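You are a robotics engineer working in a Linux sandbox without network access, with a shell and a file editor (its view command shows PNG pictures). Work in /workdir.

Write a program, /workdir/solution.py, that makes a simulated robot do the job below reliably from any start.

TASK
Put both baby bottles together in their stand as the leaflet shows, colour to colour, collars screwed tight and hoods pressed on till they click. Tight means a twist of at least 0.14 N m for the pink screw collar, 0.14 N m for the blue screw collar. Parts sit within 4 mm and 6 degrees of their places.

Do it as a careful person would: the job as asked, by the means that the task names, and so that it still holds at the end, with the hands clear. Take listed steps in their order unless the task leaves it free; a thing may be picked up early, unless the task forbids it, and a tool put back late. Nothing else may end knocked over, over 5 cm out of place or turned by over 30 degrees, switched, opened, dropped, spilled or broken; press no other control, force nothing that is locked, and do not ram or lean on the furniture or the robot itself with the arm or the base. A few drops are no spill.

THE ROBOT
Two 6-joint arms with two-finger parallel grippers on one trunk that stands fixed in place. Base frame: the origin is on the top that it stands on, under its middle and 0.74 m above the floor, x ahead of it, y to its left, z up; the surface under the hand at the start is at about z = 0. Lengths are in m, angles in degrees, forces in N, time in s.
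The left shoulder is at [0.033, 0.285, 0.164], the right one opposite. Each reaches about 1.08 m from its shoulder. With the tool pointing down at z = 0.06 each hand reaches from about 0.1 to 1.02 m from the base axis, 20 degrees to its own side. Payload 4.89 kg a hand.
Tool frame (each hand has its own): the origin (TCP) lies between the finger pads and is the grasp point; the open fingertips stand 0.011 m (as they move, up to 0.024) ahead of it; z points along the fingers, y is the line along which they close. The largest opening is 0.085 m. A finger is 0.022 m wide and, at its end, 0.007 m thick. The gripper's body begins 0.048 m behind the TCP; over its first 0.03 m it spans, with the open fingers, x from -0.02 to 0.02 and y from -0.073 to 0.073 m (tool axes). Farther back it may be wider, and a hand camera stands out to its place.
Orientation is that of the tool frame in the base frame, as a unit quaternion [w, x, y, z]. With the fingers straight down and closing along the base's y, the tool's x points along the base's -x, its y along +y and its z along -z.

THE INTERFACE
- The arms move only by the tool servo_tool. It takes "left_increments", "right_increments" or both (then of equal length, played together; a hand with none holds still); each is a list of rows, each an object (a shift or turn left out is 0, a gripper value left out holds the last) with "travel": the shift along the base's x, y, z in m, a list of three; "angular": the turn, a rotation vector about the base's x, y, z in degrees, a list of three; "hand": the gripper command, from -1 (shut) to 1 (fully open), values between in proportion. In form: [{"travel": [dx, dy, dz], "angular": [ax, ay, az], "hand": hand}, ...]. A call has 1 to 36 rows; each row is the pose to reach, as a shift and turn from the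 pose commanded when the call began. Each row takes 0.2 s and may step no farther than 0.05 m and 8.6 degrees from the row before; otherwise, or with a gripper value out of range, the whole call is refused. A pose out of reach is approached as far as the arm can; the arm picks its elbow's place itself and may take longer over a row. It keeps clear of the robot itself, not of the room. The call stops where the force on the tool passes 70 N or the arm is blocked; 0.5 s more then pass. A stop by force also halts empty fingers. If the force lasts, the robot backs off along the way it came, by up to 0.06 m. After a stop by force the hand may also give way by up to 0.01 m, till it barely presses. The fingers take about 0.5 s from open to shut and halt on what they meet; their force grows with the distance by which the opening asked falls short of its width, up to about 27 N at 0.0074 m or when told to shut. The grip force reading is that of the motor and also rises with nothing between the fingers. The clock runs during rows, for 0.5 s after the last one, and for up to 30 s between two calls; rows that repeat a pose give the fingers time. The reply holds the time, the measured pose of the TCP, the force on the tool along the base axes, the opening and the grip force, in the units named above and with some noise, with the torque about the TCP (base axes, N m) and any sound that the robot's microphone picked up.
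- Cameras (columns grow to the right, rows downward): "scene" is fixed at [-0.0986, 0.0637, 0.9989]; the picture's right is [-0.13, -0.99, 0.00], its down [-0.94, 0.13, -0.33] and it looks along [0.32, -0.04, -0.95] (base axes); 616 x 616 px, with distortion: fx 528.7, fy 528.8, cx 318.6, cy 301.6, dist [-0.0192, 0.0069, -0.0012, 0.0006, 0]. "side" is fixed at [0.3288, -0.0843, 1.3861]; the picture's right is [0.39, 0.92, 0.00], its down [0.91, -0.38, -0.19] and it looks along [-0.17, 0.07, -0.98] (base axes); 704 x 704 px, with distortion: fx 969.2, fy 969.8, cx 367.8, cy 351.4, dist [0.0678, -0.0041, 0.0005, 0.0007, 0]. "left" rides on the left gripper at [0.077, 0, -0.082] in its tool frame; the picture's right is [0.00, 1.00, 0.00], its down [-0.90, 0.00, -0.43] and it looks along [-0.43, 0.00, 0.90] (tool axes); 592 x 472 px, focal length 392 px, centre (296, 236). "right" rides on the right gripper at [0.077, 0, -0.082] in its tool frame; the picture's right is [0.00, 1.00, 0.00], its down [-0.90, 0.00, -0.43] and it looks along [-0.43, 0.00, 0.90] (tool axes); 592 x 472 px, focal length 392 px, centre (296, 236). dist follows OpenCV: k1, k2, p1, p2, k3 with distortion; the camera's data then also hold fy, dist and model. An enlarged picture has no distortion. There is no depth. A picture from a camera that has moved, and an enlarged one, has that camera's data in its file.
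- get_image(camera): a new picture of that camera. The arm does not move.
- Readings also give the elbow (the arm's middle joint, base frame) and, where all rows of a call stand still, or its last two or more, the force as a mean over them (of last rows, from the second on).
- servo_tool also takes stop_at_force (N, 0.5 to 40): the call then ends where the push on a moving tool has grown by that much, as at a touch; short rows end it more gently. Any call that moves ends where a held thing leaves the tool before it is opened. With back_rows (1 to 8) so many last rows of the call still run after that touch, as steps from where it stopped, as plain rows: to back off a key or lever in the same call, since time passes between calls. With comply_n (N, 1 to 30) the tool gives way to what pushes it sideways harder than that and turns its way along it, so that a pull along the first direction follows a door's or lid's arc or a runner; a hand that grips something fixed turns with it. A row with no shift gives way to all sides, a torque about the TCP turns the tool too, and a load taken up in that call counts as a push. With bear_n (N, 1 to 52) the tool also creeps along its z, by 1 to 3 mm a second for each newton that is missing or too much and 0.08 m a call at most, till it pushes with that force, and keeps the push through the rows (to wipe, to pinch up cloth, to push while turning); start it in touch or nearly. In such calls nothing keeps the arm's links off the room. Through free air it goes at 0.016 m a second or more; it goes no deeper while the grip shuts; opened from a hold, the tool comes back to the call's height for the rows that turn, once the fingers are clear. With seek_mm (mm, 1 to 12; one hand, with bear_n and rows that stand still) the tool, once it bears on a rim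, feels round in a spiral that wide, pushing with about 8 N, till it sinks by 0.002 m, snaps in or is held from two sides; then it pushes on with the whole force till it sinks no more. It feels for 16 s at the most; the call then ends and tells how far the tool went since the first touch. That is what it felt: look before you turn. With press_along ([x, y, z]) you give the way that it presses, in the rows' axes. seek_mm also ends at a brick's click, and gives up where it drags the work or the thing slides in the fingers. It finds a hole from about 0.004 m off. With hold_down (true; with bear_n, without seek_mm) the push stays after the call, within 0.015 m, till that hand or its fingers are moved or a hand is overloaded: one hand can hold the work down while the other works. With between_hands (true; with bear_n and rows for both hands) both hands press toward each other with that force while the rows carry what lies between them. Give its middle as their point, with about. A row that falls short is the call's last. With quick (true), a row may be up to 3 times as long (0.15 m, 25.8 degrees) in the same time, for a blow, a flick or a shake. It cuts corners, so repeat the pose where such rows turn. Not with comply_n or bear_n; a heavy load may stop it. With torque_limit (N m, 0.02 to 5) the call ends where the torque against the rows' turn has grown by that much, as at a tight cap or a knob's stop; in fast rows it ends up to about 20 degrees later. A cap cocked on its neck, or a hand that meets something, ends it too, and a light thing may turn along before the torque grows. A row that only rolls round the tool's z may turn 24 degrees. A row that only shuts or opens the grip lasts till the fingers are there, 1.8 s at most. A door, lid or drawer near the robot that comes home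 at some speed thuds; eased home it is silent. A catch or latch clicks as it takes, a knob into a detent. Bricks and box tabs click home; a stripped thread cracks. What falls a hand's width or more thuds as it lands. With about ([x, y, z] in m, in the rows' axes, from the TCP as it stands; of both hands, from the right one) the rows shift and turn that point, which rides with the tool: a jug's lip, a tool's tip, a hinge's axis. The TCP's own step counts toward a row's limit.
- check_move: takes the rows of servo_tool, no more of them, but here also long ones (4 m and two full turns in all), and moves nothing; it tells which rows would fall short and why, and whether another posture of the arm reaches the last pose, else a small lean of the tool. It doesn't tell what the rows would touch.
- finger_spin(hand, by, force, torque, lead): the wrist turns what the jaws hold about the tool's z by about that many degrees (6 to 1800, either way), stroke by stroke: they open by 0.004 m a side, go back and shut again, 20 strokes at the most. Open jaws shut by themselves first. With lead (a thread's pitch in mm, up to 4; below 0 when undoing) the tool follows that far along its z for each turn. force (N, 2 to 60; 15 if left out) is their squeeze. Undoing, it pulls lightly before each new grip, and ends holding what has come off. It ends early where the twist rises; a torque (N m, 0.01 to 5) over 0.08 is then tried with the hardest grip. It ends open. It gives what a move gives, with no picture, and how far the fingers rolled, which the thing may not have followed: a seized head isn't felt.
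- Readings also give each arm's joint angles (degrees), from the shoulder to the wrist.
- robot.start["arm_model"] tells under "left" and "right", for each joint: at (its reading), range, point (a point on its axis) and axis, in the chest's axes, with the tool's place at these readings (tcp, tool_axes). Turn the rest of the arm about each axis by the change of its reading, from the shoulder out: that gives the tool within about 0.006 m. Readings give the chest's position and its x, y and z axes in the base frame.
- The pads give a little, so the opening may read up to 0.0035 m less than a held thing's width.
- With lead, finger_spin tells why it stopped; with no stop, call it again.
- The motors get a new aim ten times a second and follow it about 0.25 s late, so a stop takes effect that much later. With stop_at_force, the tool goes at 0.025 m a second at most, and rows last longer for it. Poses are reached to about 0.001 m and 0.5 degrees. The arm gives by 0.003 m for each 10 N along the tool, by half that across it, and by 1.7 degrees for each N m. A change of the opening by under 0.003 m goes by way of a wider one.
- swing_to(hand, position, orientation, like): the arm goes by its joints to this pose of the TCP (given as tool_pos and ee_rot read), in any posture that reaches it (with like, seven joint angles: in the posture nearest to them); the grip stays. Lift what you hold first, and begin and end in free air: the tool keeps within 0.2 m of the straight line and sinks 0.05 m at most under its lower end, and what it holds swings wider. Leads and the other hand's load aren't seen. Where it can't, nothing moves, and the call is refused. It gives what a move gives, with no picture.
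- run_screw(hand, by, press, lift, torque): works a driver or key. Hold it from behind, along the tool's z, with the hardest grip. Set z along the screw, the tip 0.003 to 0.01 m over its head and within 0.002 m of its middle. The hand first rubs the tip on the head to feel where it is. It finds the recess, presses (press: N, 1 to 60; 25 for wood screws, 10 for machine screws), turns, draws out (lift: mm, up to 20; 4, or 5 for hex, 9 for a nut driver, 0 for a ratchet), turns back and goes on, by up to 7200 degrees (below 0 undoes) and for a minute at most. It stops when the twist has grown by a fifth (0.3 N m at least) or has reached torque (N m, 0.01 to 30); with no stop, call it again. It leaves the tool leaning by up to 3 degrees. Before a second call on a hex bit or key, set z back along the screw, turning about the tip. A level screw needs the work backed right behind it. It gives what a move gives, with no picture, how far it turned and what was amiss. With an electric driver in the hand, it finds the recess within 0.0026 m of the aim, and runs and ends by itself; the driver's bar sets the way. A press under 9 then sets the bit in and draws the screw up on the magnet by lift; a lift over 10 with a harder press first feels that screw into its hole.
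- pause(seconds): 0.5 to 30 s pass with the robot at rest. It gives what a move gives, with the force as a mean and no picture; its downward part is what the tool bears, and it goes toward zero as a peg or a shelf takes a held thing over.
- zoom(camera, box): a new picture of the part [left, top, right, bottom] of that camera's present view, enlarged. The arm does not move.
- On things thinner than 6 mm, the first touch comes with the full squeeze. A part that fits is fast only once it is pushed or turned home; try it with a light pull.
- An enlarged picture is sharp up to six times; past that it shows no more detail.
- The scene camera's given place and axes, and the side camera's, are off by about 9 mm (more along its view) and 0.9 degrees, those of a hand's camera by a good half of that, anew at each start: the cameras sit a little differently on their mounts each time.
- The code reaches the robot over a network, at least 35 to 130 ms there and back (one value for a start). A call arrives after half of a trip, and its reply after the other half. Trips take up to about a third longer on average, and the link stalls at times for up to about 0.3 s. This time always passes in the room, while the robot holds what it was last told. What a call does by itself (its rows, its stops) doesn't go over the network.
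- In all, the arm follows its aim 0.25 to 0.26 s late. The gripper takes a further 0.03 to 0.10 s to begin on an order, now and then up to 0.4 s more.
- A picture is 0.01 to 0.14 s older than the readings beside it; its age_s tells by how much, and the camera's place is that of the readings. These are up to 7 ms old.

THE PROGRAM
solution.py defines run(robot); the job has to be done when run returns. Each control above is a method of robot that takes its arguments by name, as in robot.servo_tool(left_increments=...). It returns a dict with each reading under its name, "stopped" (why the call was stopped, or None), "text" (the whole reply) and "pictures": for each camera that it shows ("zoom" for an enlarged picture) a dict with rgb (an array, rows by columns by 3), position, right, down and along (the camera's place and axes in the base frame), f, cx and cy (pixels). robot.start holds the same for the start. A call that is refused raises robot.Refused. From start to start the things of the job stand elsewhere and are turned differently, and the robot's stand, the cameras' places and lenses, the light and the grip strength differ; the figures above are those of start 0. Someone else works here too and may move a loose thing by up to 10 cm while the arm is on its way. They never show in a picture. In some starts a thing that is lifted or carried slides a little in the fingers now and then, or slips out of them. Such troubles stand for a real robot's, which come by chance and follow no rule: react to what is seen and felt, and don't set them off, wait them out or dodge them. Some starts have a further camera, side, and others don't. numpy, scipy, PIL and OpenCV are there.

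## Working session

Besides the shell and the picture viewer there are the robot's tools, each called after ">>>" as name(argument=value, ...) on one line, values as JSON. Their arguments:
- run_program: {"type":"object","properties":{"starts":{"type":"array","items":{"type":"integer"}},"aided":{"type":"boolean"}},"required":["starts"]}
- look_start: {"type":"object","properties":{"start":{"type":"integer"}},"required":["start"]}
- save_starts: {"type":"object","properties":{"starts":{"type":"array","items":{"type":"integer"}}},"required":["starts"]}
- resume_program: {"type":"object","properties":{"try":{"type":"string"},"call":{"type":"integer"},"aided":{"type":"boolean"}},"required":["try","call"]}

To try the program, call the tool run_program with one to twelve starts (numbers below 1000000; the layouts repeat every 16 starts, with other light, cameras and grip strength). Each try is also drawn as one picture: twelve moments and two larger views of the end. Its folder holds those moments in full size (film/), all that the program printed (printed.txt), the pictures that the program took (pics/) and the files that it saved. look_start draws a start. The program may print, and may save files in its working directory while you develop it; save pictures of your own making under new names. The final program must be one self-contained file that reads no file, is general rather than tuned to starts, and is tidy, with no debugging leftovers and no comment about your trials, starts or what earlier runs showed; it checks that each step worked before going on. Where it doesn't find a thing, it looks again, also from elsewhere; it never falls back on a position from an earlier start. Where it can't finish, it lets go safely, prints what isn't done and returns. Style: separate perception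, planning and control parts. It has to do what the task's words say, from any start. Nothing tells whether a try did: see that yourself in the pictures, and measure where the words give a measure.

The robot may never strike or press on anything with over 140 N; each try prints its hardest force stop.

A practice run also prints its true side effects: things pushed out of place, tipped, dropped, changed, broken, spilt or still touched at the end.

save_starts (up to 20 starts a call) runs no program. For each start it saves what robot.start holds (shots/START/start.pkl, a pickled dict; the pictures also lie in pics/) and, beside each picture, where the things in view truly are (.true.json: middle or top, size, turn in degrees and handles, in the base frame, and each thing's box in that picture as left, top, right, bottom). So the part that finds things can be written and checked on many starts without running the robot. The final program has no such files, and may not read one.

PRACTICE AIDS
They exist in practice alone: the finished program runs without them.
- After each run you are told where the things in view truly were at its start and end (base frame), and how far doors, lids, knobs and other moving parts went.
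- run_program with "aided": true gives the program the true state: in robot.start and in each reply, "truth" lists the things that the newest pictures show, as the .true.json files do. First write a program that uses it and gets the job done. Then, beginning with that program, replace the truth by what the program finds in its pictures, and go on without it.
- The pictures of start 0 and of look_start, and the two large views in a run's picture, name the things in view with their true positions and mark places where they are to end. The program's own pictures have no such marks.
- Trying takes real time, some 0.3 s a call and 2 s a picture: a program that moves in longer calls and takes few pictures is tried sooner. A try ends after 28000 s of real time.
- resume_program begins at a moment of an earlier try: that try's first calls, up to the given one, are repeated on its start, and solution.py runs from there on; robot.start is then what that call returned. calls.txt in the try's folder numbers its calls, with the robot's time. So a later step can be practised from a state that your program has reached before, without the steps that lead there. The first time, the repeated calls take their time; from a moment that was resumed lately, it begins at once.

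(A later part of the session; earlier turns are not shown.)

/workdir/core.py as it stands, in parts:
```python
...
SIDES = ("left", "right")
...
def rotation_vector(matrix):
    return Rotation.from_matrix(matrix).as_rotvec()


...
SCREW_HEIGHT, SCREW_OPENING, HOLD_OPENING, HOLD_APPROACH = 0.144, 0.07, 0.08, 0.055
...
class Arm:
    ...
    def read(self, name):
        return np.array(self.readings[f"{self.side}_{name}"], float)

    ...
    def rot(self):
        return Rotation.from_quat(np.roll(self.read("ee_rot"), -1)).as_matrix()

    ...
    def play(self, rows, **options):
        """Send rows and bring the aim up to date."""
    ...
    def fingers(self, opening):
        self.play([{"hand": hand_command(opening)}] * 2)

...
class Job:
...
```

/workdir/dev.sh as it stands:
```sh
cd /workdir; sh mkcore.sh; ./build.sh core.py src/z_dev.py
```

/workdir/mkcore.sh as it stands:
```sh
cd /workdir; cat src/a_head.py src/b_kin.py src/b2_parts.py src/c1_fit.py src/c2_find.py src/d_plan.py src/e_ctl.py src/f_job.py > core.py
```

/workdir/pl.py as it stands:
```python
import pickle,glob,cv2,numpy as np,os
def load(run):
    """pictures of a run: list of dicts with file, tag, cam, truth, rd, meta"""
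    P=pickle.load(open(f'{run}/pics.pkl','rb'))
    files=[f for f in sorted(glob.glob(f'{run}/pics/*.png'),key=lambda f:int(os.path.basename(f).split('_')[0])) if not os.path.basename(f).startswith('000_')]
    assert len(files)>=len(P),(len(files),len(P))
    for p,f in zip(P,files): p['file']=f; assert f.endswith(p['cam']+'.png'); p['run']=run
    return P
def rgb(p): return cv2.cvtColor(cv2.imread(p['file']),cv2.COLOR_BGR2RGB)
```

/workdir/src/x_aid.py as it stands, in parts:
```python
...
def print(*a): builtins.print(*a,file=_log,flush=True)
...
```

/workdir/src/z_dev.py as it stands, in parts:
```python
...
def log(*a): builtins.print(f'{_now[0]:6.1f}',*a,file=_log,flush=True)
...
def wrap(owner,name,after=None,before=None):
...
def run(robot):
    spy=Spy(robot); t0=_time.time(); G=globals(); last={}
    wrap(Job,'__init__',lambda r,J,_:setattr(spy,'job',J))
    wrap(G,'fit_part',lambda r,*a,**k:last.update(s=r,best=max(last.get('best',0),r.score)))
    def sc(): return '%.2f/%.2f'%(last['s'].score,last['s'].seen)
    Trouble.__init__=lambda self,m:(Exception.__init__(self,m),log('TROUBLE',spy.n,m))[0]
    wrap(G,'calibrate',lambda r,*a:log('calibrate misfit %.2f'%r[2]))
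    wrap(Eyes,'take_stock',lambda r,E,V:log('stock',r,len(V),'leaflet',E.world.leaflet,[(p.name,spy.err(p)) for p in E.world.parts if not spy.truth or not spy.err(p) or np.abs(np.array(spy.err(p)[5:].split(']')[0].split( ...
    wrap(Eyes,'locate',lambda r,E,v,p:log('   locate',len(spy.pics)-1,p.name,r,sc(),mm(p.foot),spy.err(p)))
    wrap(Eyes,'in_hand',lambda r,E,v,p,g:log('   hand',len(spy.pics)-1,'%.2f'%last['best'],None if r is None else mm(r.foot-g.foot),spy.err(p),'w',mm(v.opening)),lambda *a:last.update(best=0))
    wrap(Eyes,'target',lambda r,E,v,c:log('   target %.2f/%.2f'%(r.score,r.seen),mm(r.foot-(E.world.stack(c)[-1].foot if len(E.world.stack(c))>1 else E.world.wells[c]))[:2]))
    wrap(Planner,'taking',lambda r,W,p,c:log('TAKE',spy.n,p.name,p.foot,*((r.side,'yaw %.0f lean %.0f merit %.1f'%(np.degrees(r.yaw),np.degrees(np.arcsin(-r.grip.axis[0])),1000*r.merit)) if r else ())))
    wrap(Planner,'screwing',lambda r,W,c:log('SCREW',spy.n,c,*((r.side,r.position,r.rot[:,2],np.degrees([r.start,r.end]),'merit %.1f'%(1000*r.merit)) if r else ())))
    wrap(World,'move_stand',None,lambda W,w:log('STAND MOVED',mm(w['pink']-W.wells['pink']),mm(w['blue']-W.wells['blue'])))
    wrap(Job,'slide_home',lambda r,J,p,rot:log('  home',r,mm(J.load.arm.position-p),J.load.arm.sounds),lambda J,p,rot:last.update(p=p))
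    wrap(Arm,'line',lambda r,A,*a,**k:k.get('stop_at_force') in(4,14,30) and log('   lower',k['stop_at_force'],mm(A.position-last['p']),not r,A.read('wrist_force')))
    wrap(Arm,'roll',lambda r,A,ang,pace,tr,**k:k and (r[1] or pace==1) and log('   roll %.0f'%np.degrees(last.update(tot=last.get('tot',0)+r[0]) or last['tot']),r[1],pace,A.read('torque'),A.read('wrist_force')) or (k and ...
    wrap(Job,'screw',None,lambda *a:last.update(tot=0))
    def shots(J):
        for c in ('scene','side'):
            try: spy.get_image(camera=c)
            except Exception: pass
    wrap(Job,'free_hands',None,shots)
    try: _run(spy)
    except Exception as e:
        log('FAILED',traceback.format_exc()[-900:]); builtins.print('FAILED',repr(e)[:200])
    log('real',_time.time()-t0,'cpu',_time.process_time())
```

```bash
cd /workdir && python3 - <<'EOF'
s=open('src/z_dev.py').read()
s=s.replace("""    def shots(J):""","""    CALLS=[]
    wrap(Arm,'play',lambda r,A,rows,**k:CALLS.append(dict(n=spy.n,side=A.side,last=rows[-1],rows=len(rows),opt=k,stopped=r['stopped'],text=r['text'],aim0=last['aim0'],aim=A.aim,pos={h:np.array(r[h+'_tool_pos']) for h in SIDES},rot=A.rot,by=sys._getframe(2).f_code.co_name)),lambda A,*a,**k:last.update(aim0=A.aim.copy()))
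    def shots(J):""")
s=s.replace("    log('real',","    pickle.dump(CALLS,open('calls.pkl','wb'))\n    log('real',")
open('src/z_dev.py','w').write(s)
open('src/x12.py','w').write('''
_screw=Job.screw
def screw(self,arm,centre,stroke):
    _screw(self,arm,centre,stroke)
    spy=arm.robot
    def state():
        spy.get_image(camera='scene')
        c=min((t for t in spy.truth if 'collar' in t['name']),key=lambda t:np.linalg.norm(t['centre']-centre)); b=[t for t in spy.truth if 'baby' in t['name'] and t['name'][:4]==c['name'][:4]][0]
        return {k:v for k,v in c.items() if k in('centre','turn','turned','yaw')},{k:v for k,v in b.items() if k in('turn','turned','yaw')}
    log('EXP after',arm.read('torque'),state())
    arm.fingers(SCREW_OPENING); log('EXP open',arm.read('torque'),state()); arm.fingers(0.0); r0=arm.rot
    sign=-1 if self.tight else 1
    for i in range(10):
        arm.play([{'angular':[0,0,-sign*0.7]}]*3); r=spy.pause(seconds=0.6); self.readings.update(r)
        log('EXP',sign,i,'%.1f'%-np.degrees(rotation_vector(arm.rot@r0.T)[2]),arm.read('torque'),state())
    if sign<0: raise SystemError('end')
Job.screw=screw
''')
EOF
sh mkcore.sh; ./build.sh core.py src/z_dev.py src/x12.py; cat build.sh; python3 -c "
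from pl import *
print([t for t in load('runs/020_start24')[-1]['truth'] if 'collar' in t['name']][0])"
```

```text
#!/bin/bash
# usage: build.sh files...  -> solution.py
cd /workdir; cat "$@" > solution.py; python3 -m py_compile solution.py
{'name': 'pink screw collar', 'centre': [0.2, -0.002, 0.132], 'size': [0.056, 0.056, 0.026], 'yaw': -94.0, 'tilt': 0, 'foot_top_z': [0.119, 0.145]}
```

>>> run_program(starts=[40,41,42,43,44,45,46,47,48,49], aided=true)

```text
start 40: the program ran to its end; ended at 643 s after 376 calls; force stops 0; side effects: feed bottle blue is still touched; feed collar blue is still touched; picture: runs/021_start40/film.png
truly, at the start (base frame, m): bottle stand middle [0.201, -0.061, 0.018], turned -90.0 degrees; pink baby bottle middle [0.266, -0.248, 0.061], turned -95.0 degrees; green vent tube middle [0.276, 0.181, 0.058], turned -70.0 degrees; bottle teat middle [-0.016, 0.268, 0.024], turned -66.0 degrees; blue baby bottle middle [0.098, 0.079, 0.061], turned -111.0 degrees; green vent tube middle [0.302, 0.11, 0.058], turned -70.0 degrees; bottle teat middle [0.164, 0.303, 0.024], turned -76.0 degrees; pink screw collar middle [0.118, 0.17, 0.013], turned -95.0 degrees; pink bottle hood middle [0.156, -0.316, 0.026], turned -89.0 degrees; blue screw collar middle [0.019, -0.262, 0.013], turned -84.0 degrees; blue bottle hood middle [0.387, -0.249, 0.026], turned -90.0 degrees; leaflet middle [0.482, 0.055, 0.133], turned -84.0 degrees; draining rack middle [0.289, 0.145, 0.039], turned -70.0 degrees
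truly, at the end (base frame, m): bottle stand middle [0.201, -0.06, 0.018], turned -89.0 degrees; pink baby bottle middle [0.2, -0.002, 0.071], turned -77.0 degrees; green vent tube middle [0.203, -0.118, 0.106], turned -120.0 degrees; bottle teat middle [0.203, -0.119, 0.158], turned 17.0 degrees; blue baby bottle middle [0.202, -0.118, 0.071], turned -98.0 degrees; green vent tube middle [0.2, -0.002, 0.106], turned -94.0 degrees; bottle teat middle [0.2, -0.002, 0.158], turned 120.0 degrees; pink screw collar middle [0.2, -0.002, 0.132], turned -97.0 degrees; pink bottle hood middle [0.156, -0.316, 0.026], turned -89.0 degrees; blue screw collar middle [0.202, -0.118, 0.132], turned 58.0 degrees; blue bottle hood middle [0.387, -0.249, 0.026], turned -90.0 degrees; draining rack middle [0.289, 0.145, 0.039], turned -70.0 degrees; leaflet middle [0.482, 0.055, 0.133], turned -84.0 degrees
FAILED SystemError('end')

start 41: the program ran to its end; ended at 635 s after 379 calls; force stops 0; side effects: feed bottle blue is still touched; feed collar blue is still touched; picture: runs/021_start41/film.png
truly, at the start (base frame, m): bottle stand middle [0.121, 0.024, 0.018], turned -91.0 degrees; pink baby bottle middle [0.268, -0.138, 0.061], turned -66.0 degrees; green vent tube middle [0.239, 0.263, 0.058], turned -76.0 degrees; bottle teat middle [0.045, 0.2, 0.024], turned -80.0 degrees; blue baby bottle middle [0.141, 0.196, 0.061], turned -57.0 degrees; green vent tube middle [0.258, 0.19, 0.058], turned -76.0 degrees; bottle teat middle [0.027, 0.27, 0.024], turned -103.0 degrees; pink screw collar middle [-0.054, 0.103, 0.013], turned -121.0 degrees; pink bottle hood middle [0.176, -0.193, 0.026], turned -79.0 degrees; blue screw collar middle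 [-0.025, -0.128, 0.013], turned -70.0 degrees; blue bottle hood middle [0.34, -0.279, 0.026], turned -74.0 degrees; leaflet middle [0.448, 0.053, 0.133], turned -88.0 degrees; draining rack middle [0.248, 0.227, 0.039], turned -76.0 degrees
truly, at the end (base frame, m): bottle stand middle [0.12, 0.023, 0.018], turned -91.0 degrees; pink baby bottle middle [0.12, 0.081, 0.071], turned -27.0 degrees; green vent tube middle [0.118, -0.033, 0.106], turned -117.0 degrees; bottle teat middle [0.121, 0.08, 0.157], turned -51.0 degrees; blue baby bottle middle [0.118, -0.034, 0.071], turned -127.0 degrees; green vent tube middle [0.121, 0.08, 0.106], turned -116.0 degrees; bottle teat middle [0.118, -0.034, 0.158], turned -25.0 degrees; pink screw collar middle [0.12, 0.081, 0.132], turned 153.0 degrees; pink bottle hood middle [0.176, -0.193, 0.026], turned -79.0 degrees; blue screw collar middle [0.118, -0.034, 0.132], turned 37.0 degrees; blue bottle hood middle [0.34, -0.279, 0.026], turned -74.0 degrees; draining rack middle [0.248, 0.227, 0.039], turned -76.0 degrees; leaflet middle [0.448, 0.053, 0.133], turned -88.0 degrees
FAILED SystemError('end')

start 42: the program ran to its end; ended at 671 s after 392 calls; force stops 0; side effects: feed bottle blue is still touched; feed collar blue is still touched; picture: runs/021_start42/film.png
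truly, at the start (base frame, m): bottle stand middle [0.14, -0.061, 0.018], turned -108.0 degrees; pink baby bottle middle [0.337, -0.156, 0.061], turned -91.0 degrees; green vent tube middle [0.306, 0.274, 0.058], turned -110.0 degrees; bottle teat middle [0.017, 0.224, 0.024], turned -69.0 degrees; blue baby bottle middle [0.279, 0.06, 0.061], turned -54.0 degrees; green vent tube middle [0.28, 0.203, 0.058], turned -110.0 degrees; bottle teat middle [0.149, 0.214, 0.024], turned -116.0 degrees; pink screw collar middle [0.158, 0.116, 0.013], turned -124.0 degrees; pink bottle hood middle [0.158, -0.237, 0.026], turned -77.0 degrees; blue screw collar middle [0.004, -0.248, 0.013], turned -103.0 degrees; blue bottle hood middle [0.247, -0.396, 0.026], turned -84.0 degrees; leaflet middle [0.491, -0.032, 0.133], turned -91.0 degrees; draining rack middle [0.293, 0.238, 0.039], turned -110.0 degrees
truly, at the end (base frame, m): bottle stand middle [0.14, -0.062, 0.018], turned -108.0 degrees; pink baby bottle middle [0.158, -0.008, 0.071], turned -96.0 degrees; green vent tube middle [0.122, -0.118, 0.106], turned -178.0 degrees; bottle teat middle [0.122, -0.118, 0.158], turned 14.0 degrees; blue baby bottle middle [0.122, -0.118, 0.071], turned -104.0 degrees; green vent tube middle [0.157, -0.009, 0.106], turned -157.0 degrees; bottle teat middle [0.158, -0.008, 0.157], turned -115.0 degrees; pink screw collar middle [0.158, -0.008, 0.132], turned -119.0 degrees; pink bottle hood middle [0.158, -0.237, 0.026], turned -77.0 degrees; blue screw collar middle [0.122, -0.118, 0.132], turned -167.0 degrees; blue bottle hood middle [0.247, -0.396, 0.026], turned -84.0 degrees; leaflet middle [0.491, -0.032, 0.133], turned -91.0 degrees; draining rack middle [0.293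, 0.238, 0.039], turned -110.0 degrees
FAILED SystemError('end')

start 43: the program ran to its end; ended at 753 s after 436 calls; force stops 0; side effects: feed bottle blue is still touched; feed collar blue is still touched; picture: runs/021_start43/film.png
truly, at the start (base frame, m): bottle stand middle [0.175, -0.023, 0.018], turned -68.0 degrees; pink baby bottle middle [0.245, -0.248, 0.061], turned -86.0 degrees; green vent tube middle [0.362, 0.25, 0.058], turned -111.0 degrees; bottle teat middle [0.064, 0.265, 0.024], turned -61.0 degrees; blue baby bottle middle [0.205, 0.175, 0.061], turned -123.0 degrees; green vent tube middle [0.335, 0.179, 0.058], turned -111.0 degrees; bottle teat middle [0.238, 0.276, 0.024], turned -70.0 degrees; pink screw collar middle [0.025, 0.169, 0.013], turned -87.0 degrees; pink bottle hood middle [0.17, -0.363, 0.026], turned -87.0 degrees; blue screw collar middle [0.113, -0.24, 0.013], turned -114.0 degrees; blue bottle hood middle [0.245, -0.336, 0.026], turned -92.0 degrees; leaflet middle [0.412, -0.133, 0.133], turned -92.0 degrees; draining rack middle [0.349, 0.215, 0.039], turned -111.0 degrees
truly, at the end (base frame, m): bottle stand middle [0.176, -0.024, 0.018], turned -68.0 degrees; pink baby bottle middle [0.154, 0.029, 0.071], turned -97.0 degrees; green vent tube middle [0.2, -0.077, 0.106], turned -167.0 degrees; bottle teat middle [0.154, 0.028, 0.158], turned -1.0 degrees; blue baby bottle middle [0.199, -0.077, 0.071], turned -32.0 degrees; bottle teat middle [0.2, -0.077, 0.158], turned -96.0 degrees; pink screw collar middle [0.154, 0.029, 0.132], turned -67.0 degrees; pink bottle hood middle [0.17, -0.363, 0.026], turned -87.0 degrees; blue screw collar middle [0.199, -0.077, 0.132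], turned 33.0 degrees; blue bottle hood middle [0.245, -0.336, 0.026], turned -92.0 degrees; leaflet middle [0.412, -0.133, 0.133], turned -92.0 degrees; draining rack middle [0.349, 0.215, 0.039], turned -111.0 degrees
FAILED SystemError('end')

start 44: the program ran to its end; ended at 612 s after 374 calls; force stops 0; side effects: feed bottle blue is still touched; feed collar blue is still touched; picture: runs/021_start44/film.png
truly, at the start (base frame, m): bottle stand middle [0.152, -0.009, 0.018], turned -115.0 degrees; pink baby bottle middle [0.304, -0.224, 0.061], turned -103.0 degrees; green vent tube middle [0.283, 0.292, 0.058], turned -86.0 degrees; bottle teat middle [0.07, 0.3, 0.024], turned -109.0 degrees; blue baby bottle middle [0.151, 0.186, 0.061], turned -111.0 degrees; green vent tube middle [0.289, 0.216, 0.058], turned -86.0 degrees; bottle teat middle [0.148, 0.302, 0.024], turned -91.0 degrees; pink screw collar middle [-0.011, 0.154, 0.013], turned -94.0 degrees; pink bottle hood middle [0.186, -0.246, 0.026], turned -94.0 degrees; blue screw collar middle [0.076, -0.254, 0.013], turned -69.0 degrees; blue bottle hood middle [0.324, -0.322, 0.026], turned -57.0 degrees; leaflet middle [0.46, 0.059, 0.133], turned -95.0 degrees; draining rack middle [0.286, 0.254, 0.039], turned -86.0 degrees
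truly, at the end (base frame, m): bottle stand middle [0.152, -0.009, 0.018], turned -115.0 degrees; pink baby bottle middle [0.176, 0.044, 0.071], turned -95.0 degrees; green vent tube middle [0.127, -0.062, 0.106], turned -155.0 degrees; bottle teat middle [0.127, -0.062, 0.158], turned 99.0 degrees; blue baby bottle middle [0.127, -0.062, 0.071], turned -114.0 degrees; green vent tube middle [0.176, 0.044, 0.106], turned -119.0 degrees; bottle teat middle [0.176, 0.044, 0.158], turned 97.0 degrees; pink screw collar middle [0.176, 0.044, 0.132], turned -117.0 degrees; pink bottle hood middle [0.186, -0.246, 0.026], turned -94.0 degrees; blue screw collar middle [0.127, -0.062, 0.132], turned -64.0 degrees; blue bottle hood middle [0.324, -0.322, 0.026], turned -57.0 degrees; leaflet middle [0.46, 0.059, 0.133], turned -95.0 degrees; draining rack middle [0.286, 0.254, 0.039], turned -86.0 degrees
FAILED SystemError('end')

start 45: the program ran to its end; ended at 640 s after 398 calls; force stops 0; side effects: feed bottle blue is still touched; feed collar blue is still touched; picture: runs/021_start45/film.png
truly, at the start (base frame, m): bottle stand middle [0.17, -0.027, 0.018], turned -69.0 degrees; pink baby bottle middle [0.258, -0.242, 0.061], turned -87.0 degrees; green vent tube middle [0.288, 0.22, 0.058], turned -108.0 degrees; bottle teat middle [0.073, 0.178, 0.024], turned -100.0 degrees; blue baby bottle middle [0.156, 0.173, 0.061], turned -97.0 degrees; green vent tube middle [0.265, 0.147, 0.058], turned -108.0 degrees; bottle teat middle [0.115, 0.296, 0.024], turned -58.0 degrees; pink screw collar middle [-0.003, 0.159, 0.013], turned -91.0 degrees; pink bottle hood middle [0.147, -0.2, 0.026], turned -118.0 degrees; blue screw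 collar middle [0.014, -0.209, 0.013], turned -126.0 degrees; blue bottle hood middle [0.183, -0.365, 0.026], turned -74.0 degrees; leaflet middle [0.426, -0.156, 0.133], turned -96.0 degrees; draining rack middle [0.277, 0.184, 0.039], turned -108.0 degrees
truly, at the end (base frame, m): bottle stand middle [0.17, -0.027, 0.018], turned -69.0 degrees; pink baby bottle middle [0.149, 0.026, 0.071], turned -72.0 degrees; green vent tube middle [0.19, -0.082, 0.106], turned -149.0 degrees; bottle teat middle [0.149, 0.025, 0.158], turned -156.0 degrees; blue baby bottle middle [0.19, -0.082, 0.071], turned -117.0 degrees; green vent tube middle [0.149, 0.026, 0.106], turned -142.0 degrees; bottle teat middle [0.19, -0.083, 0.158], turned 100.0 degrees; pink screw collar middle [0.149, 0.026, 0.132], turned -76.0 degrees; pink bottle hood middle [0.147, -0.2, 0.026], turned -118.0 degrees; blue screw collar middle [0.19, -0.083, 0.132], turned -142.0 degrees; blue bottle hood middle [0.183, -0.365, 0.026], turned -74.0 degrees; leaflet middle [0.426, -0.156, 0.133], turned -96.0 degrees; draining rack middle [0.277, 0.184, 0.039], turned -108.0 degrees
FAILED SystemError('end')

start 46: the program ran to its end; ended at 655 s after 400 calls; force stops 0; side effects: feed bottle blue is still touched; feed collar blue is still touched; picture: runs/021_start46/film.png
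truly, at the start (base frame, m): bottle stand middle [0.189, -0.008, 0.018], turned -67.0 degrees; pink baby bottle middle [0.272, -0.205, 0.061], turned -127.0 degrees; green vent tube middle [0.268, 0.283, 0.058], turned -96.0 degrees; bottle teat middle [0.024, 0.238, 0.024], turned -95.0 degrees; blue baby bottle middle [0.132, 0.178, 0.061], turned -90.0 degrees; green vent tube middle [0.26, 0.207, 0.058], turned -96.0 degrees; bottle teat middle [0.175, 0.265, 0.024], turned -96.0 degrees; pink screw collar middle [0.001, 0.126, 0.013], turned -63.0 degrees; pink bottle hood middle [0.175, -0.339, 0.026], turned -72.0 degrees; blue screw collar middle [0.068, -0.24, 0.013], turned -69.0 degrees; blue bottle hood middle [0.179, -0.243, 0.026], turned -90.0 degrees; leaflet middle [0.47, -0.126, 0.133], turned -92.0 degrees; draining rack middle [0.264, 0.245, 0.039], turned -96.0 degrees
truly, at the end (base frame, m): bottle stand middle [0.189, -0.008, 0.018], turned -67.0 degrees; pink baby bottle middle [0.166, 0.044, 0.071], turned -87.0 degrees; green vent tube middle [0.211, -0.062, 0.106], turned -157.0 degrees; bottle teat middle [0.167, 0.044, 0.158], turned -55.0 degrees; blue baby bottle middle [0.211, -0.062, 0.071], turned -111.0 degrees; green vent tube middle [0.167, 0.044, 0.106], turned -126.0 degrees; bottle teat middle [0.211, -0.062, 0.158], turned 55.0 degrees; pink screw collar middle [0.166, 0.044, 0.132], turned -53.0 degrees; pink bottle hood middle [0.175, -0.339, 0.026], turned -72.0 degrees; blue screw collar middle [0.211, -0.062, 0.132], turned -93.0 degrees; blue bottle hood middle [0.179, -0.243, 0.026], turned -90.0 degrees; leaflet middle [0.47, -0.126, 0.133], turned -92.0 degrees; draining rack middle [0.264, 0.245, 0.039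], turned -96.0 degrees
FAILED SystemError('end')

start 47: the program ran to its end; ended at 631 s after 372 calls; force stops 0; side effects: feed bottle blue is still touched; feed collar blue is still touched; picture: runs/021_start47/film.png
truly, at the start (base frame, m): bottle stand middle [0.172, -0.002, 0.018], turned -85.0 degrees; pink baby bottle middle [0.225, -0.175, 0.061], turned -119.0 degrees; green vent tube middle [0.247, 0.258, 0.058], turned -82.0 degrees; bottle teat middle [0.056, 0.266, 0.024], turned -101.0 degrees; blue baby bottle middle [0.143, 0.171, 0.061], turned -94.0 degrees; green vent tube middle [0.258, 0.183, 0.058], turned -82.0 degrees; bottle teat middle [0.162, 0.252, 0.024], turned -91.0 degrees; pink screw collar middle [0.036, 0.16, 0.013], turned -119.0 degrees; pink bottle hood middle [0.155, -0.294, 0.026], turned -69.0 degrees; blue screw collar middle [0.106, -0.177, 0.013], turned -125.0 degrees; blue bottle hood middle [0.276, -0.284, 0.026], turned -116.0 degrees; leaflet middle [0.451, 0.026, 0.133], turned -82.0 degrees; draining rack middle [0.253, 0.221, 0.039], turned -82.0 degrees
truly, at the end (base frame, m): bottle stand middle [0.171, -0.002, 0.018], turned -85.0 degrees; pink baby bottle middle [0.166, 0.055, 0.071], turned -88.0 degrees; green vent tube middle [0.176, -0.061, 0.106], turned -133.0 degrees; bottle teat middle [0.176, -0.061, 0.158], turned -40.0 degrees; blue baby bottle middle [0.176, -0.061, 0.071], turned -112.0 degrees; green vent tube middle [0.166, 0.054, 0.106], turned -111.0 degrees; bottle teat middle [0.166, 0.054, 0.158], turned 40.0 degrees; pink screw collar middle [0.166, 0.055, 0.132], turned -108.0 degrees; pink bottle hood middle [0.155, -0.294, 0.026], turned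 -69.0 degrees; blue screw collar middle [0.176, -0.061, 0.132], turned -158.0 degrees; blue bottle hood middle [0.276, -0.284, 0.026], turned -116.0 degrees; leaflet middle [0.451, 0.026, 0.133], turned -82.0 degrees; draining rack middle [0.253, 0.221, 0.039], turned -82.0 degrees
FAILED SystemError('end')

start 48: the program ran to its end; ended at 684 s after 418 calls; force stops 0; side effects: feed bottle blue is still touched; feed collar blue is still touched; picture: runs/021_start48/film.png
truly, at the start (base frame, m): bottle stand middle [0.138, -0.039, 0.018], turned -92.0 degrees; pink baby bottle middle [0.231, -0.214, 0.061], turned -66.0 degrees; green vent tube middle [0.267, 0.249, 0.058], turned -98.0 degrees; bottle teat middle [0.009, 0.212, 0.024], turned -121.0 degrees; blue baby bottle middle [0.259, 0.091, 0.061], turned -78.0 degrees; green vent tube middle [0.256, 0.174, 0.058], turned -98.0 degrees; bottle teat middle [0.085, 0.199, 0.024], turned -88.0 degrees; pink screw collar middle [0.1, 0.121, 0.013], turned -85.0 degrees; pink bottle hood middle [0.113, -0.205, 0.026], turned -116.0 degrees; blue screw collar middle [0.006, -0.166, 0.013], turned -107.0 degrees; blue bottle hood middle [0.329, -0.222, 0.026], turned -83.0 degrees; leaflet middle [0.439, 0.058, 0.133], turned -84.0 degrees; draining rack middle [0.261, 0.212, 0.039], turned -98.0 degrees
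truly, at the end (base frame, m): bottle stand middle [0.138, -0.038, 0.018], turned -92.0 degrees; pink baby bottle middle [0.14, 0.02, 0.071], turned -56.0 degrees; green vent tube middle [0.136, -0.097, 0.106], turned -158.0 degrees; bottle teat middle [0.136, -0.097, 0.158], turned -26.0 degrees; blue baby bottle middle [0.135, -0.097, 0.071], turned -59.0 degrees; green vent tube middle [0.14, 0.019, 0.106], turned -131.0 degrees; bottle teat middle [0.14, 0.019, 0.158], turned -75.0 degrees; pink screw collar middle [0.14, 0.02, 0.132], turned -7.0 degrees; pink bottle hood middle [0.113, -0.205, 0.026], turned -116.0 degrees; blue screw collar middle [0.135, -0.097, 0.132], turned 159.0 degrees; leaflet middle [0.439, 0.058, 0.133], turned -84.0 degrees; draining rack middle [0.261, 0.212, 0.039], turned -98.0 degrees
FAILED SystemError('end')

start 49: the program ran to its end; ended at 629 s after 374 calls; force stops 0; side effects: feed bottle blue is still touched; feed collar blue is still touched; picture: runs/021_start49/film.png
truly, at the start (base frame, m): bottle stand middle [0.158, -0.066, 0.018], turned -119.0 degrees; pink baby bottle middle [0.238, -0.247, 0.061], turned -64.0 degrees; green vent tube middle [0.298, 0.287, 0.058], turned -78.0 degrees; bottle teat middle [0.079, 0.304, 0.024], turned -76.0 degrees; blue baby bottle middle [0.2, 0.15, 0.061], turned -61.0 degrees; green vent tube middle [0.313, 0.212, 0.058], turned -78.0 degrees; bottle teat middle [0.151, 0.278, 0.024], turned -66.0 degrees; pink screw collar middle [0.106, 0.176, 0.013], turned -78.0 degrees; pink bottle hood middle [0.041, -0.246, 0.026], turned -80.0 degrees; blue screw collar middle [0.006, -0.125, 0.013], turned -117.0 degrees; blue bottle hood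 middle [0.211, -0.372, 0.026], turned -114.0 degrees; leaflet middle [0.438, -0.068, 0.133], turned -79.0 degrees; draining rack middle [0.305, 0.249, 0.039], turned -78.0 degrees
truly, at the end (base frame, m): bottle stand middle [0.158, -0.066, 0.018], turned -119.0 degrees; pink baby bottle middle [0.187, -0.016, 0.071], turned -62.0 degrees; green vent tube middle [0.13, -0.116, 0.106], turned -150.0 degrees; bottle teat middle [0.129, -0.117, 0.158], turned 126.0 degrees; blue baby bottle middle [0.13, -0.117, 0.071], turned -71.0 degrees; green vent tube middle [0.186, -0.015, 0.106], turned -122.0 degrees; bottle teat middle [0.187, -0.016, 0.158], turned -39.0 degrees; pink screw collar middle [0.187, -0.016, 0.132], turned -102.0 degrees; pink bottle hood middle [0.041, -0.246, 0.026], turned -80.0 degrees; blue screw collar middle [0.13, -0.117, 0.132], turned 166.0 degrees; blue bottle hood middle [0.211, -0.372, 0.026], turned -114.0 degrees; leaflet middle [0.438, -0.068, 0.133], turned -79.0 degrees; draining rack middle [0.305, 0.249, 0.039], turned -78.0 degrees
FAILED SystemError('end')
```

```bash
cd /workdir; for d in runs/021_*; do echo "== $d"; grep -E "TROUBLE|JUMP|STAND|home False|^ *[0-9.]+ +#" $d/log.txt | grep -v "heard: snap" | cut -c1-190 | head -8; done; python3 - <<'EOF'
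import re,glob
for d in sorted(glob.glob('/workdir/runs/021_*'))[:6]:
    out=''
    for l in open(d+'/log.txt'):
        if 'EXP' not in l: continue
        y=[float(v) for v in re.findall(r"'yaw': (-?[\d.]+)",l)]; tq=re.search(r'\[([^\]]*)\]',l)[1].split()[2]
        if 'after' in l: y0=y; out+=f'\n  {tq} |'
        else: out+=f' {tq}({y0[0]-y[0]:.0f},{y0[1]-y[1]:.0f})'
    print(d[-7:],out)
EOF
```

```text
== runs/021_start40
== runs/021_start41
== runs/021_start42
== runs/021_start43
 268.6 TROUBLE 163 the fingers did not get to the blue collar
 383.2 TROUBLE 215 the fingers did not get to the pink collar
== runs/021_start44
== runs/021_start45
 208.8   JUMP 124 bottle teat [0.115, 0.296, 0.024] -> [0.161, 0.356, 0.024] tilt 0 hand dist 0.11
 208.8   JUMP 125 bottle teat [0.161, 0.356, 0.024] -> [0.169, 0.366, 0.024] tilt 0 hand dist 0.12
 208.8 TROUBLE 125 the yellow teat is no longer where it was
 208.8   JUMP 126 bottle teat [0.169, 0.366, 0.024] -> [0.172, 0.37, 0.024] tilt 0 hand dist 0.12
== runs/021_start46
 195.2   JUMP 107 bottle teat [0.175, 0.265, 0.024] -> [0.197, 0.32, 0.024] tilt 0 hand dist 0.08
 195.2 TROUBLE 108 the yellow teat is no longer where it was
== runs/021_start47
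== runs/021_start48
 500.2 TROUBLE 302 the fingers did not get to the blue bottle
== runs/021_start49
start40 
  0.08 | 0.04(0,0) 0.58(0,0) 0.81(1,0) 0.31(1,1) 0.42(1,1) 0.81(2,1) 0.48(2,2) 0.87(2,2) 0.86(3,2) 0.79(3,2) 0.77(3,2)
  0.03 | 0.02(-1,0) -0.1(-1,-1) -0.19(-2,-1) -0.24(-2,-1) -0.24(-3,-1) -0.19(-4,-1) -0.23(-5,-1) -0.22(-5,-1) -0.08(-6,-1) -0.25(-7,-1) -0.15(-7,0)
start41 
  -0.01 | -0.03(0,1) -0.12(0,1) 0.03(1,1) -0.16(2,1) -0.07(2,1) 0.33(3,1) 0.36(4,1) 0.18(4,1) 0.08(5,1) 0.09(6,1) -0.01(6,1)
  0.05 | -0.01(0,0) -0.18(0,0) 0.(-1,0) -0.14(-2,0) 0.01(-3,0) -0.11(-3,0) -0.05(-4,0) -0.18(-4,0) 0.01(-6,0) -0.02(-6,0) 0.07(-7,0)
start42 
  -0.13 | -0.02(0,1) 0.01(0,1) -0.05(1,1) -0.03(1,1) -0.04(1,1) 0.12(1,1) 0.16(1,1) 0.14(2,1) -0.09(2,1) -0.01(2,1) 0.09(2,1)
  -0.02 | 0.01(0,0) -0.18(0,0) -0.18(-1,0) -0.16(-1,0) -0.25(-2,0) -0.19(-3,0) -0.19(-3,0) -0.26(-4,0) -0.29(-5,0) -0.22(-5,0) -0.25(-6,0)
start43 
  0. | 0.01(0,0) 0.11(0,1) 0.36(0,1) 0.17(1,1) 0.2(1,2) 0.8(1,2) 0.61(2,2) 0.18(2,3) 0.51(3,3) 0.55(3,4) 1.03(4,4)
  0.03 | -0.03(-1,0) -0.04(-1,0) -0.07(-2,0) -0.28(-2,0) -0.21(-3,0) -0.1(-4,0) -0.21(-5,0) -0.2(-5,0) -0.21(-6,0) -0.25(-7,0) -0.21(-7,0)
start44 
  -0.08 | -0.01(0,0) 0.21(0,1) 0.52(0,1) 0.31(1,1) 0.48(1,2) 0.53(1,2) 0.69(2,2) 0.97(2,3) 0.77(2,3) 0.86(2,3) 0.92(2,3)
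  0.05 | 0.01(0,0) -0.12(-1,0) -0.25(-1,-1) -0.25(-2,0) -0.22(-3,-1) -0.26(-4,0) -0.25(-4,0) -0.28(-5,-1) -0.18(-5,0) -0.24(-6,-1) -0.18(-7,0)
start45 
  0.03 | 0.03(0,0) 0.14(0,1) 0.41(1,1) 0.31(1,2) 0.66(2,2) 0.34(2,3) 0.3(3,3) 0.67(4,4) 0.39(4,5) 0.32(5,5) 0.48(6,6)
  0.06 | 0.03(0,0) -0.13(0,0) -0.23(-1,0) -0.24(-1,0) -0.21(-2,0) -0.18(-3,0) -0.17(-4,0) -0.14(-4,0) -0.25(-5,0) -0.26(-6,0) -0.25(-6,0)
```

```bash
cd /workdir && for d in runs/020_* runs/021_*; do echo -n "${d#runs/}: "; grep " roll " $d/log.txt | awk '{printf "%s/%s%s ", $3,$5,($4=="True"?"":"F")}'; echo; done; python3 - <<'EOF'
import pickle,glob,numpy as np,collections
np.set_printoptions(precision=1,suppress=True,linewidth=200)
C=pickle.load(open('runs/021_start43/calls.pkl','rb'))
for c in C:
    if c['n'] in (163,215): print(c['n'],c['last'],c['stopped'],(c['pos'][c['side']]-c['aim0']-c['last']['travel'])*1000)
print(collections.Counter((c['stopped'] or '')[:200].translate(str.maketrans('','','0123456789')) for f in glob.glob('runs/021_*/calls.pkl') for c in pickle.load(open(f,'rb'))))
C=pickle.load(open('runs/021_start48/calls.pkl','rb'))
for c in C:
    if c['n'] in (302,): print(c['n'],c['last'],c['stopped'],(c['pos'][c['side']]-c['aim0']-c['last']['travel'])*1000)
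EOF
```

```text
020_start24: 706/5 723/1 703/5 720/1 
020_start25: 700/5 719/1 705/5 722/1 
020_start26: 707/5 728/1 700/5 718/1 
020_start27: 701/5 723/1 705/5 720/1 
020_start28: 705/5 723/1 703/5 720/1 
020_start29: 703/5 720/1 705/5 722/1 
020_start30: 705/5 721/1 708/5 726/1 
020_start31: 710/5 720/1 697/5 715/1 
020_start34: 697/5 715/1 701/5 719/1 
020_start38: 702/5 719/1 705/5 719/1 
020_start39: 700/5 719/1 702/5 721/1 
021_start40: 704/5 721/1 701/5 718/1 
021_start41: 762/5 770/1 705/5 722/1 
021_start42: 765/5 775/1 702/5 719/1 
021_start43: 703/5 722/1 702/5 720/1 
021_start44: 704/5 722/1 706/5 721/1 
021_start45: 705/5 722/1 703/5 721/1 
021_start46: 702/5 720/1 698/5 715/1 
021_start47: 705/5 720/1 702/5 722/1 
021_start48: 705/5 721/1 700/5 717/1 
021_start49: 701/5 723/1 702/5 720/1 
163 {'travel': [-7.629399233433087e-05, 0.0001915057908426221, -0.030922238486628426], 'angular': [-0.36907700662693216, -0.009448682917632224, 0.4132085706210613]} None [-0.2 -4.3  1. ]
215 {'travel': [-0.001555066346940498, -0.0024578354773267114, -0.06610000000000002], 'angular': [0.0, 0.0, 0.0]} None [-2.3 -1.1  2.6]
Counter({'': 2742, "stopped in row  (left hand): the force on the tool changed by as much as was asked; the commanded pose now lies on the row's line, as far along as the tool got": 65, "stopped in row  (right hand): the force on the tool changed by as much as was asked; the commanded pose now lies on the row's line, as far along as the tool got": 20, 'stopped in row  (right hand): the torque grew by the amount asked; the commanded pose is now the measured one': 20, 'stopped in row  (left hand): the torque grew by the amount asked; the commanded pose is now the measured one': 20})
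302 {'travel': [-0.04237931951469012, 0.028293291509855212, -0.009579055466999206], 'angular': [0.0, 0.0, 0.0]} None [ 4.   0.8 -1. ]
```

```bash
cd /workdir && python3 - <<'EOF'
import pickle,glob,re,numpy as np,collections
np.set_printoptions(precision=1,suppress=True,linewidth=200)
for s in (41,42,40):
    C=pickle.load(open(f'runs/021_start{s}/calls.pkl','rb')); print(s)
    k=0
    for c in C:
        if 'torque_limit' in c['opt']:
            g=lambda n:re.search(c['side']+'_'+n+r': (.*)',c['text'])[1]
            print('  ',c['n'],'%.0f'%c['last']['angular'][2],c['pos'][c['side']]*1000,g('torque'),g('wrist_force'),g('gripper_width'),bool(c['stopped']))
            if c['opt']['torque_limit']>0.2: break
EOF
grep -A3 "SCREW" runs/021_start41/log.txt | head -5;  grep -B6 -A3 "SCREW" runs/021_start42/log.txt | head -12; grep -A8 "TAKE.*pink collar" runs/021_start4[12]/log.txt | grep -E "home|lower|locate"
```

```text
41
   192 -60 [120.3  80.7 143.7] [0.04, -0.21, 0.0] [3.2, 0.5, 1.8] 0.0563 False
   196 -60 [120.4  81.  144.2] [0.04, -0.01, 0.02] [0.3, 0.6, -0.6] 0.0566 False
   200 -60 [120.3  81.  143.7] [0.27, -0.01, 0.02] [-1.4, 2.0, 0.7] 0.0562 False
   204 -60 [120.1  80.9 143.3] [0.21, -0.13, -0.04] [2.0, -0.8, -0.2] 0.0566 False
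   208 -60 [120.1  81.2 143.7] [-0.58, 0.18, 0.01] [0.6, 1.5, 4.8] 0.0564 False
   212 -60 [120.3  80.8 143.4] [0.03, -0.01, 0.02] [-0.5, -0.1, -1.1] 0.0565 False
   216 -60 [120.4  80.6 143.9] [-0.03, -0.01, 0.06] [0.4, -0.8, 3.4] 0.0564 False
   220 -60 [120.3  80.5 143.5] [0.01, -0.02, 0.07] [0.3, -0.8, 3.9] 0.0561 False
   224 -60 [120.5  80.3 143.6] [0.05, -0.01, 0.02] [0.7, 0.4, -0.1] 0.0566 False
   228 -60 [120.6  80.5 143.8] [0.0, -0.01, 0.04] [0.6, 0.2, -0.2] 0.0565 False
   232 -60 [120.5  80.6 144.3] [0.0, -0.03, 0.03] [0.9, -0.7, 4.0] 0.0565 False
   236 -60 [120.1  80.8 143.7] [0.19, 0.02, -0.02] [-0.5, 0.4, 3.1] 0.0566 False
   240 -60 [120.3  80.6 143.9] [-0.18, -0.08, -0.11] [-0.4, -1.3, 2.6] 0.0563 True
   244 -35 [120.4  80.7 144.1] [0.12, 0.23, -0.01] [-0.5, 0.9, 0.7] 0.055 True
42
   206 -60 [158.6  -7.4 144.6] [-0.02, 0.09, 0.0] [-3.3, -0.7, 2.3] 0.0544 False
   210 -60 [158.5  -7.4 143.8] [0.01, 0.0, 0.01] [-0.1, -0.2, -0.1] 0.0543 False
   214 -60 [158.6  -7.3 143.4] [0.04, 0.01, 0.02] [0.1, -0.4, -0.2] 0.0544 False
   218 -60 [158.5  -7.4 144. ] [0.03, 0.01, 0.04] [-0.1, -0.3, 2.8] 0.0544 False
   222 -60 [158.8  -7.4 143.7] [0.0, 0.06, 0.04] [-0.6, 0.2, 0.5] 0.0541 False
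   226 -60 [158.6  -7.5 143.9] [-0.01, 0.04, 0.01] [-0.3, 0.5, 0.5] 0.0542 False
   230 -60 [158.7  -7.7 144.1] [-0.02, -0.03, 0.02] [1.0, 0.0, 0.5] 0.0543 False
   234 -60 [158.7  -7.7 143.7] [-0.07, 0.03, 0.04] [0.1, -0.7, 0.6] 0.0545 False
   238 -60 [158.5  -7.5 144.2] [-0.02, 0.01, 0.05] [-0.3, -0.3, 1.1] 0.0549 False
   242 -60 [158.5  -7.8 143.6] [0.03, -0.03, 0.0] [0.9, 0.5, -0.3] 0.0544 False
   246 -60 [158.6  -7.7 143.4] [0.04, 0.1, 0.06] [0.6, 2.0, -0.3] 0.0543 False
   250 -60 [158.5  -7.5 143.6] [0.14, 0.26, 0.07] [1.2, 2.3, 0.1] 0.0546 False
   254 -60 [158.1  -7.8 143.6] [0.36, -0.21, -0.09] [0.5, -2.9, 2.7] 0.0543 True
   258 -35 [158.2  -7.6 143.6] [0.17, 0.53, -0.13] [2.1, 1.3, -0.2] 0.0562 True
40
   193 -60 [200.2  -2.1 144.1] [-0.02, 0.02, 0.03] [-0.3, -0.4, 2.4] 0.0559 False
   197 -60 [200.5  -2.3 144.6] [-0.03, 0.0, 0.03] [-0.4, -0.6, 3.6] 0.0559 False
   201 -60 [200.3  -2.3 144.1] [0.02, 0.0, 0.05] [-0.3, 1.3, 0.9] 0.0558 False
   205 -60 [200.3  -2.3 144.1] [-0.01, -0.01, 0.03] [0.5, 0.5, -0.5] 0.056 False
   209 -60 [200.5  -2.7 144.6] [0.18, 0.03, 0.05] [0.8, 1.7, -0.2] 0.0561 False
   213 -60 [200.1  -2.8 144.3] [-0.03, 0.01, -0.01] [-0.5, 1.4, -0.4] 0.0559 False
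   217 -60 [200.3  -2.3 145. ] [0.0, -0.1, 0.04] [-0.6, -1.2, 3.1] 0.0562 False
   221 -60 [200.6  -2.8 145. ] [0.04, 0.01, 0.04] [-1.7, 1.7, 2.7] 0.0558 False
   225 -60 [199.9  -2.9 144.4] [0.01, -0.01, 0.03] [-0.2, 3.2, 0.0] 0.0562 False
   229 -60 [200.4  -3.  144.1] [0.11, 0.04, -0.04] [-1.3, 2.5, 0.1] 0.0562 False
   233 -60 [200.1  -2.6 143.6] [-0.02, 0.01, -0.03] [0.7, 1.8, 0.1] 0.0559 False
   237 -60 [200.1  -2.4 144.6] [0.22, 0.08, -0.14] [2.2, -2.2, -1.1] 0.0562 True
   241 -35 [200.1  -2.6 143.8] [-0.04, 0.02, 0.08] [-1.7, 2.1, 1.7] 0.0559 True
 321.8 SCREW 179 pink left [0.1248 0.0817 0.0615] [-0.866 -0.    -0.5  ] [ 30. -30.] merit 12.5
 344.8    locate 50 pink collar True 0.91/0.97 [120.8  80.9 127.3] err [-0.2 -0.1  0.3] tilt 0.0(0)
 350.3    locate 51 pink collar True 0.94/0.96 [120.3  80.4 127.6] err [ 0.3 -0.6  0.6] tilt 0.0(0)
 442.0    roll 762 True 5 [-0.18 -0.08 -0.11] [-0.4 -1.3  2.6]
--
 336.2    target 0.86/0.41 [ 0.  -0.6]
 338.0    hand 55 0.96 [ 0.1 -0.  -0.1] err [-0.1 -0.7  0. ] tilt 0.3(1) w 54.6
 338.0    target 0.98/0.78 [0.5 0.1]
 348.4    lower 4 [0.5 0.2 0.4] True [-0.3  0.1  0.8]
 348.4   home True [0.5 0.2 0.4] 
 351.2    locate 56 blue collar True 0.80/1.00 [ 122.9 -117.1  125.1] err [-0.1  0.9 -1.9] tilt 0.0(0)
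 351.2 SCREW 194 pink left [ 0.161  -0.0045  0.0755] [-0.7544 -0.633  -0.1736] [70. 10.] merit 15.6
 370.0    locate 57 pink collar True 0.98/1.00 [158.9  -7.3 127.9] err [-0.1 -0.3  0.9] tilt 0.0(0)
 375.5    locate 58 pink collar True 0.93/1.00 [158.4  -7.8 128. ] err [-0.6  0.2  1. ] tilt 0.0(0)
 473.2    roll 765 True 5 [ 0.36 -0.21 -0.09] [ 0.5 -2.9  2.7]
--
 500.6 EXP 1 5 4.1 [-0.21 -0.56  0.16] ({'centre': [0.158, -0.008, 0.132], 'yaw': -119.0}, {'yaw': -96.0})
runs/021_start41/log.txt- 253.0    locate 40 pink collar True 0.89/1.00 [-53.3 103.7   0. ] err [0.7 0.7 0. ] tilt 0.0(0)
runs/021_start41/log.txt- 254.2    locate 41 pink collar True 0.91/1.00 [-53.3 103.1   0. ] err [0.7 0.1 0. ] tilt 0.0(0)
runs/021_start41/log.txt- 279.9    lower 4 [ 0.1 -0.1  4.4] True [-0.3  0.1  0.6]
runs/021_start41/log.txt- 282.5   home True [-0.8 -0.2  0.7] 
runs/021_start41/log.txt- 285.2    locate 44 pink collar True 0.89/0.88 [121.6  81.4 128. ] err [0.6 0.4 1. ] tilt 0.0(0)
runs/021_start42/log.txt- 286.9    locate 46 pink collar True 0.86/1.00 [158.3 116.7   0. ] err [0.3 0.7 0. ] tilt 0.0(0)
runs/021_start42/log.txt- 288.2    locate 47 pink collar True 0.85/1.00 [158.3 116.6   0. ] err [0.3 0.6 0. ] tilt 0.0(0)
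runs/021_start42/log.txt- 308.1    lower 4 [ 0.3 -0.   0.4] True [-1.4  0.4  0.7]
runs/021_start42/log.txt- 308.1   home True [ 0.3 -0.   0.4] 
runs/021_start42/log.txt- 311.0    locate 50 pink collar True 0.89/1.00 [159.   -6.9 127.6] err [-0.   0.1  0.6] tilt 0.0(0)
```

```bash
cd /workdir && python3 - <<'EOF'
import pickle,glob,re,numpy as np,collections
np.set_printoptions(precision=1,suppress=True,linewidth=200)
for s,lo,hi in ((43,150,164),(43,205,216),(48,290,303)):
    C=pickle.load(open(f'runs/021_start{s}/calls.pkl','rb')); print(s)
    cmd={}
    for c in C:
        h=c['side']
        if h not in cmd: cmd[h]=c['aim0'].copy()
        t=np.array(c['last'].get('travel',[0,0,0]))
        if c['stopped']: cmd[h]=c['pos'][h].copy() if 'measured one' in c['stopped'] else cmd[h]+t*((c['pos'][h]-cmd[h])@t)/(t@t)
        else: cmd[h]=cmd[h]+t
        if lo<=c['n']<=hi: print('  ',c['n'],h,c['by'],c['rows'],t*1000,'pos-cmd',(c['pos'][h]-cmd[h])*1000,'aim-cmd',(c['aim']-cmd[h])*1000,bool(c['stopped']))
E=collections.defaultdict(list)
for f in glob.glob('runs/021_*/calls.pkl'):
    cmd={}
    for c in pickle.load(open(f,'rb')):
        h=c['side']
        if h not in cmd: cmd[h]=c['aim0'].copy()
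        t=np.array(c['last'].get('travel',[0,0,0]))
        if c['stopped']: cmd[h]=c['pos'][h].copy() if 'measured one' in c['stopped'] else cmd[h]+t*((c['pos'][h]-cmd[h])@t)/(t@t)
        else:
            cmd[h]=cmd[h]+t; E[c['by']].append([np.linalg.norm(c['pos'][h]-cmd[h]),np.linalg.norm(c['aim']-cmd[h]),np.linalg.norm(c['pos'][h]-c['aim0']-t)])
for k,v in E.items(): print(k,len(v),np.percentile(np.array(v)*1000,[50,90,99,100],axis=0).T.tolist().__repr__()[:0],np.percentile(np.array(v)*1000,[50,90,99,100],axis=0).T.ravel())
EOF
```

```text
43
   150 left follow 10 [ 132.1 -136.   140. ] pos-cmd [ 0.6 -0.4 -0.5] aim-cmd [-0.4  0.9 -0.4] False
   152 left follow 6 [-8.7 10.   0.3] pos-cmd [-1.8 -0.9  0.4] aim-cmd [-0.7  0.5 -0.2] False
   153 left line 3 [  0.3   0.4 -27.2] pos-cmd [-0.8  0.1 -0.5] aim-cmd [-0.8  0.4 -0.3] False
   154 left line 35 [  0.    0.1 -66.9] pos-cmd [0.6 0.8 0. ] aim-cmd [0.6 0.8 0. ] True
   155 left fingers 2 [0 0 0] pos-cmd [ 0.6  0.9 -0.1] aim-cmd [0.6 0.8 0. ] False
   156 left line 5 [ 0.  0. 70.] pos-cmd [1.  1.4 0. ] aim-cmd [0.7 1.  0. ] False
   158 right fingers 2 [0 0 0] pos-cmd [-1.4  0.7 -1.1] aim-cmd [-2.2 -1.2 -0.1] False
   159 right follow 16 [-351.7  187.8 -237.2] pos-cmd [-1.4  4.4 -1.5] aim-cmd [-1.4  4.4 -1.5] False
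   161 right line 3 [ -0.3  -6.6 -37.6] pos-cmd [-1.5  3.2 -1.8] aim-cmd [-1.4  4.1 -1.6] False
   163 right line 9 [ -0.1   0.2 -30.9] pos-cmd [-1.7 -0.2 -0.6] aim-cmd [-1.7 -0.2 -0.6] False
43
   205 right follow 16 [ 268.4 -344.6  110.4] pos-cmd [ 1.4  3.4 -8.4] aim-cmd [ 0.4  2.5 -6.3] False
   206 left fingers 2 [0 0 0] pos-cmd [0.4 0.2 0.8] aim-cmd [-0.1  1.1  0.2] False
   207 left follow 24 [-506.3 -202.6  319.8] pos-cmd [-0.1  1.2  0.4] aim-cmd [-0.1  1.1  0.2] False
   208 left follow 23 [ 238.  -165.8 -563.5] pos-cmd [-1.4  0.7  1.8] aim-cmd [-0.4  1.   0.6] False
   209 right fingers 2 [0 0 0] pos-cmd [ 1.2  3.7 -8.4] aim-cmd [ 0.4  2.5 -6.3] False
   210 right follow 19 [-311.9  455.4 -117.8] pos-cmd [  2.    2.5 -10.2] aim-cmd [  2.    2.5 -10.2] False
   212 left line 15 [-41.  -24.5 -27.9] pos-cmd [0.9 0.3 1.6] aim-cmd [-0.1  0.8  0.9] False
   213 left fingers 2 [0 0 0] pos-cmd [0.8 0.7 2. ] aim-cmd [-0.1  0.8  0.9] False
   215 right line 18 [ -1.6  -2.5 -66.1] pos-cmd [-0.3  1.4 -7.6] aim-cmd [ 1.5  2.3 -9.6] False
48
   291 left fingers 2 [0 0 0] pos-cmd [-0.8 -1.2 -1.4] aim-cmd [-0.2 -0.9 -1. ] False
   292 left line 6 [42.2 22.7 27.2] pos-cmd [-0.9 -0.7 -0.9] aim-cmd [-0.3 -0.9 -1. ] False
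   293 left follow 20 [-84.8 179.6 395.8] pos-cmd [-0.3 -2.7 -0.4] aim-cmd [-0.3 -1.3 -0.8] False
   294 left follow 19 [ 365.7  201.5 -152.1] pos-cmd [ 0.7  0.4 -3. ] aim-cmd [-0.1 -0.9 -1.4] False
   295 right fingers 2 [0 0 0] pos-cmd [-0.4  1.7 -0.8] aim-cmd [-0.1  0.3 -0.2] False
   296 right follow 22 [-150.8 -125.2  115.5] pos-cmd [-0.4 -0.2  0.7] aim-cmd [-0.2  0.2  0. ] False
   297 right follow 21 [ 196.6  -19.9 -244.5] pos-cmd [-4.1 -1.   0.1] aim-cmd [-4.1 -1.   0.1] False
   298 left fingers 2 [0 0 0] pos-cmd [ 0.5  0.5 -3. ] aim-cmd [-0.1 -0.9 -1.4] False
   299 left follow 21 [-329.5 -521.8 -118. ] pos-cmd [-4.  -7.2 -2.8] aim-cmd [-4.  -7.2 -2.8] False
   300 left follow 2 [4.  6.4 1.4] pos-cmd [-2.1 -4.9 -2.2] aim-cmd [-4.  -7.2 -2.8] False
   302 right line 14 [-42.4  28.3  -9.6] pos-cmd [-0.1 -0.2 -0.9] aim-cmd [-0.1 -0.2 -0.9] False
line 578  [ 1.2  2.7  7.3 10.1  0.8  2.   6.4 10.   0.8  1.9  3.3  4.4]
follow 583  [ 1.3  3.3  9.1 11.9  0.7  2.1  8.6 10.7  1.   2.6  4.8 10.4]
fingers 914  [ 1.1  3.6  9.2 12.   0.9  2.7  9.  10.1  0.6  1.2  2.5  5.2]
slide_home 3  [5.4 5.7 5.7 5.7 5.4 5.7 5.7 5.7 5.3 5.7 5.7 5.7]
roll 464  [ 1.3  6.8  9.4 10.1  1.1  6.3  9.   9.   0.7  1.1  1.8  2.4]
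screw 200  [0.5 0.7 0.9 1.1 0.  0.  0.  0.  0.5 0.7 0.9 1.1]
```

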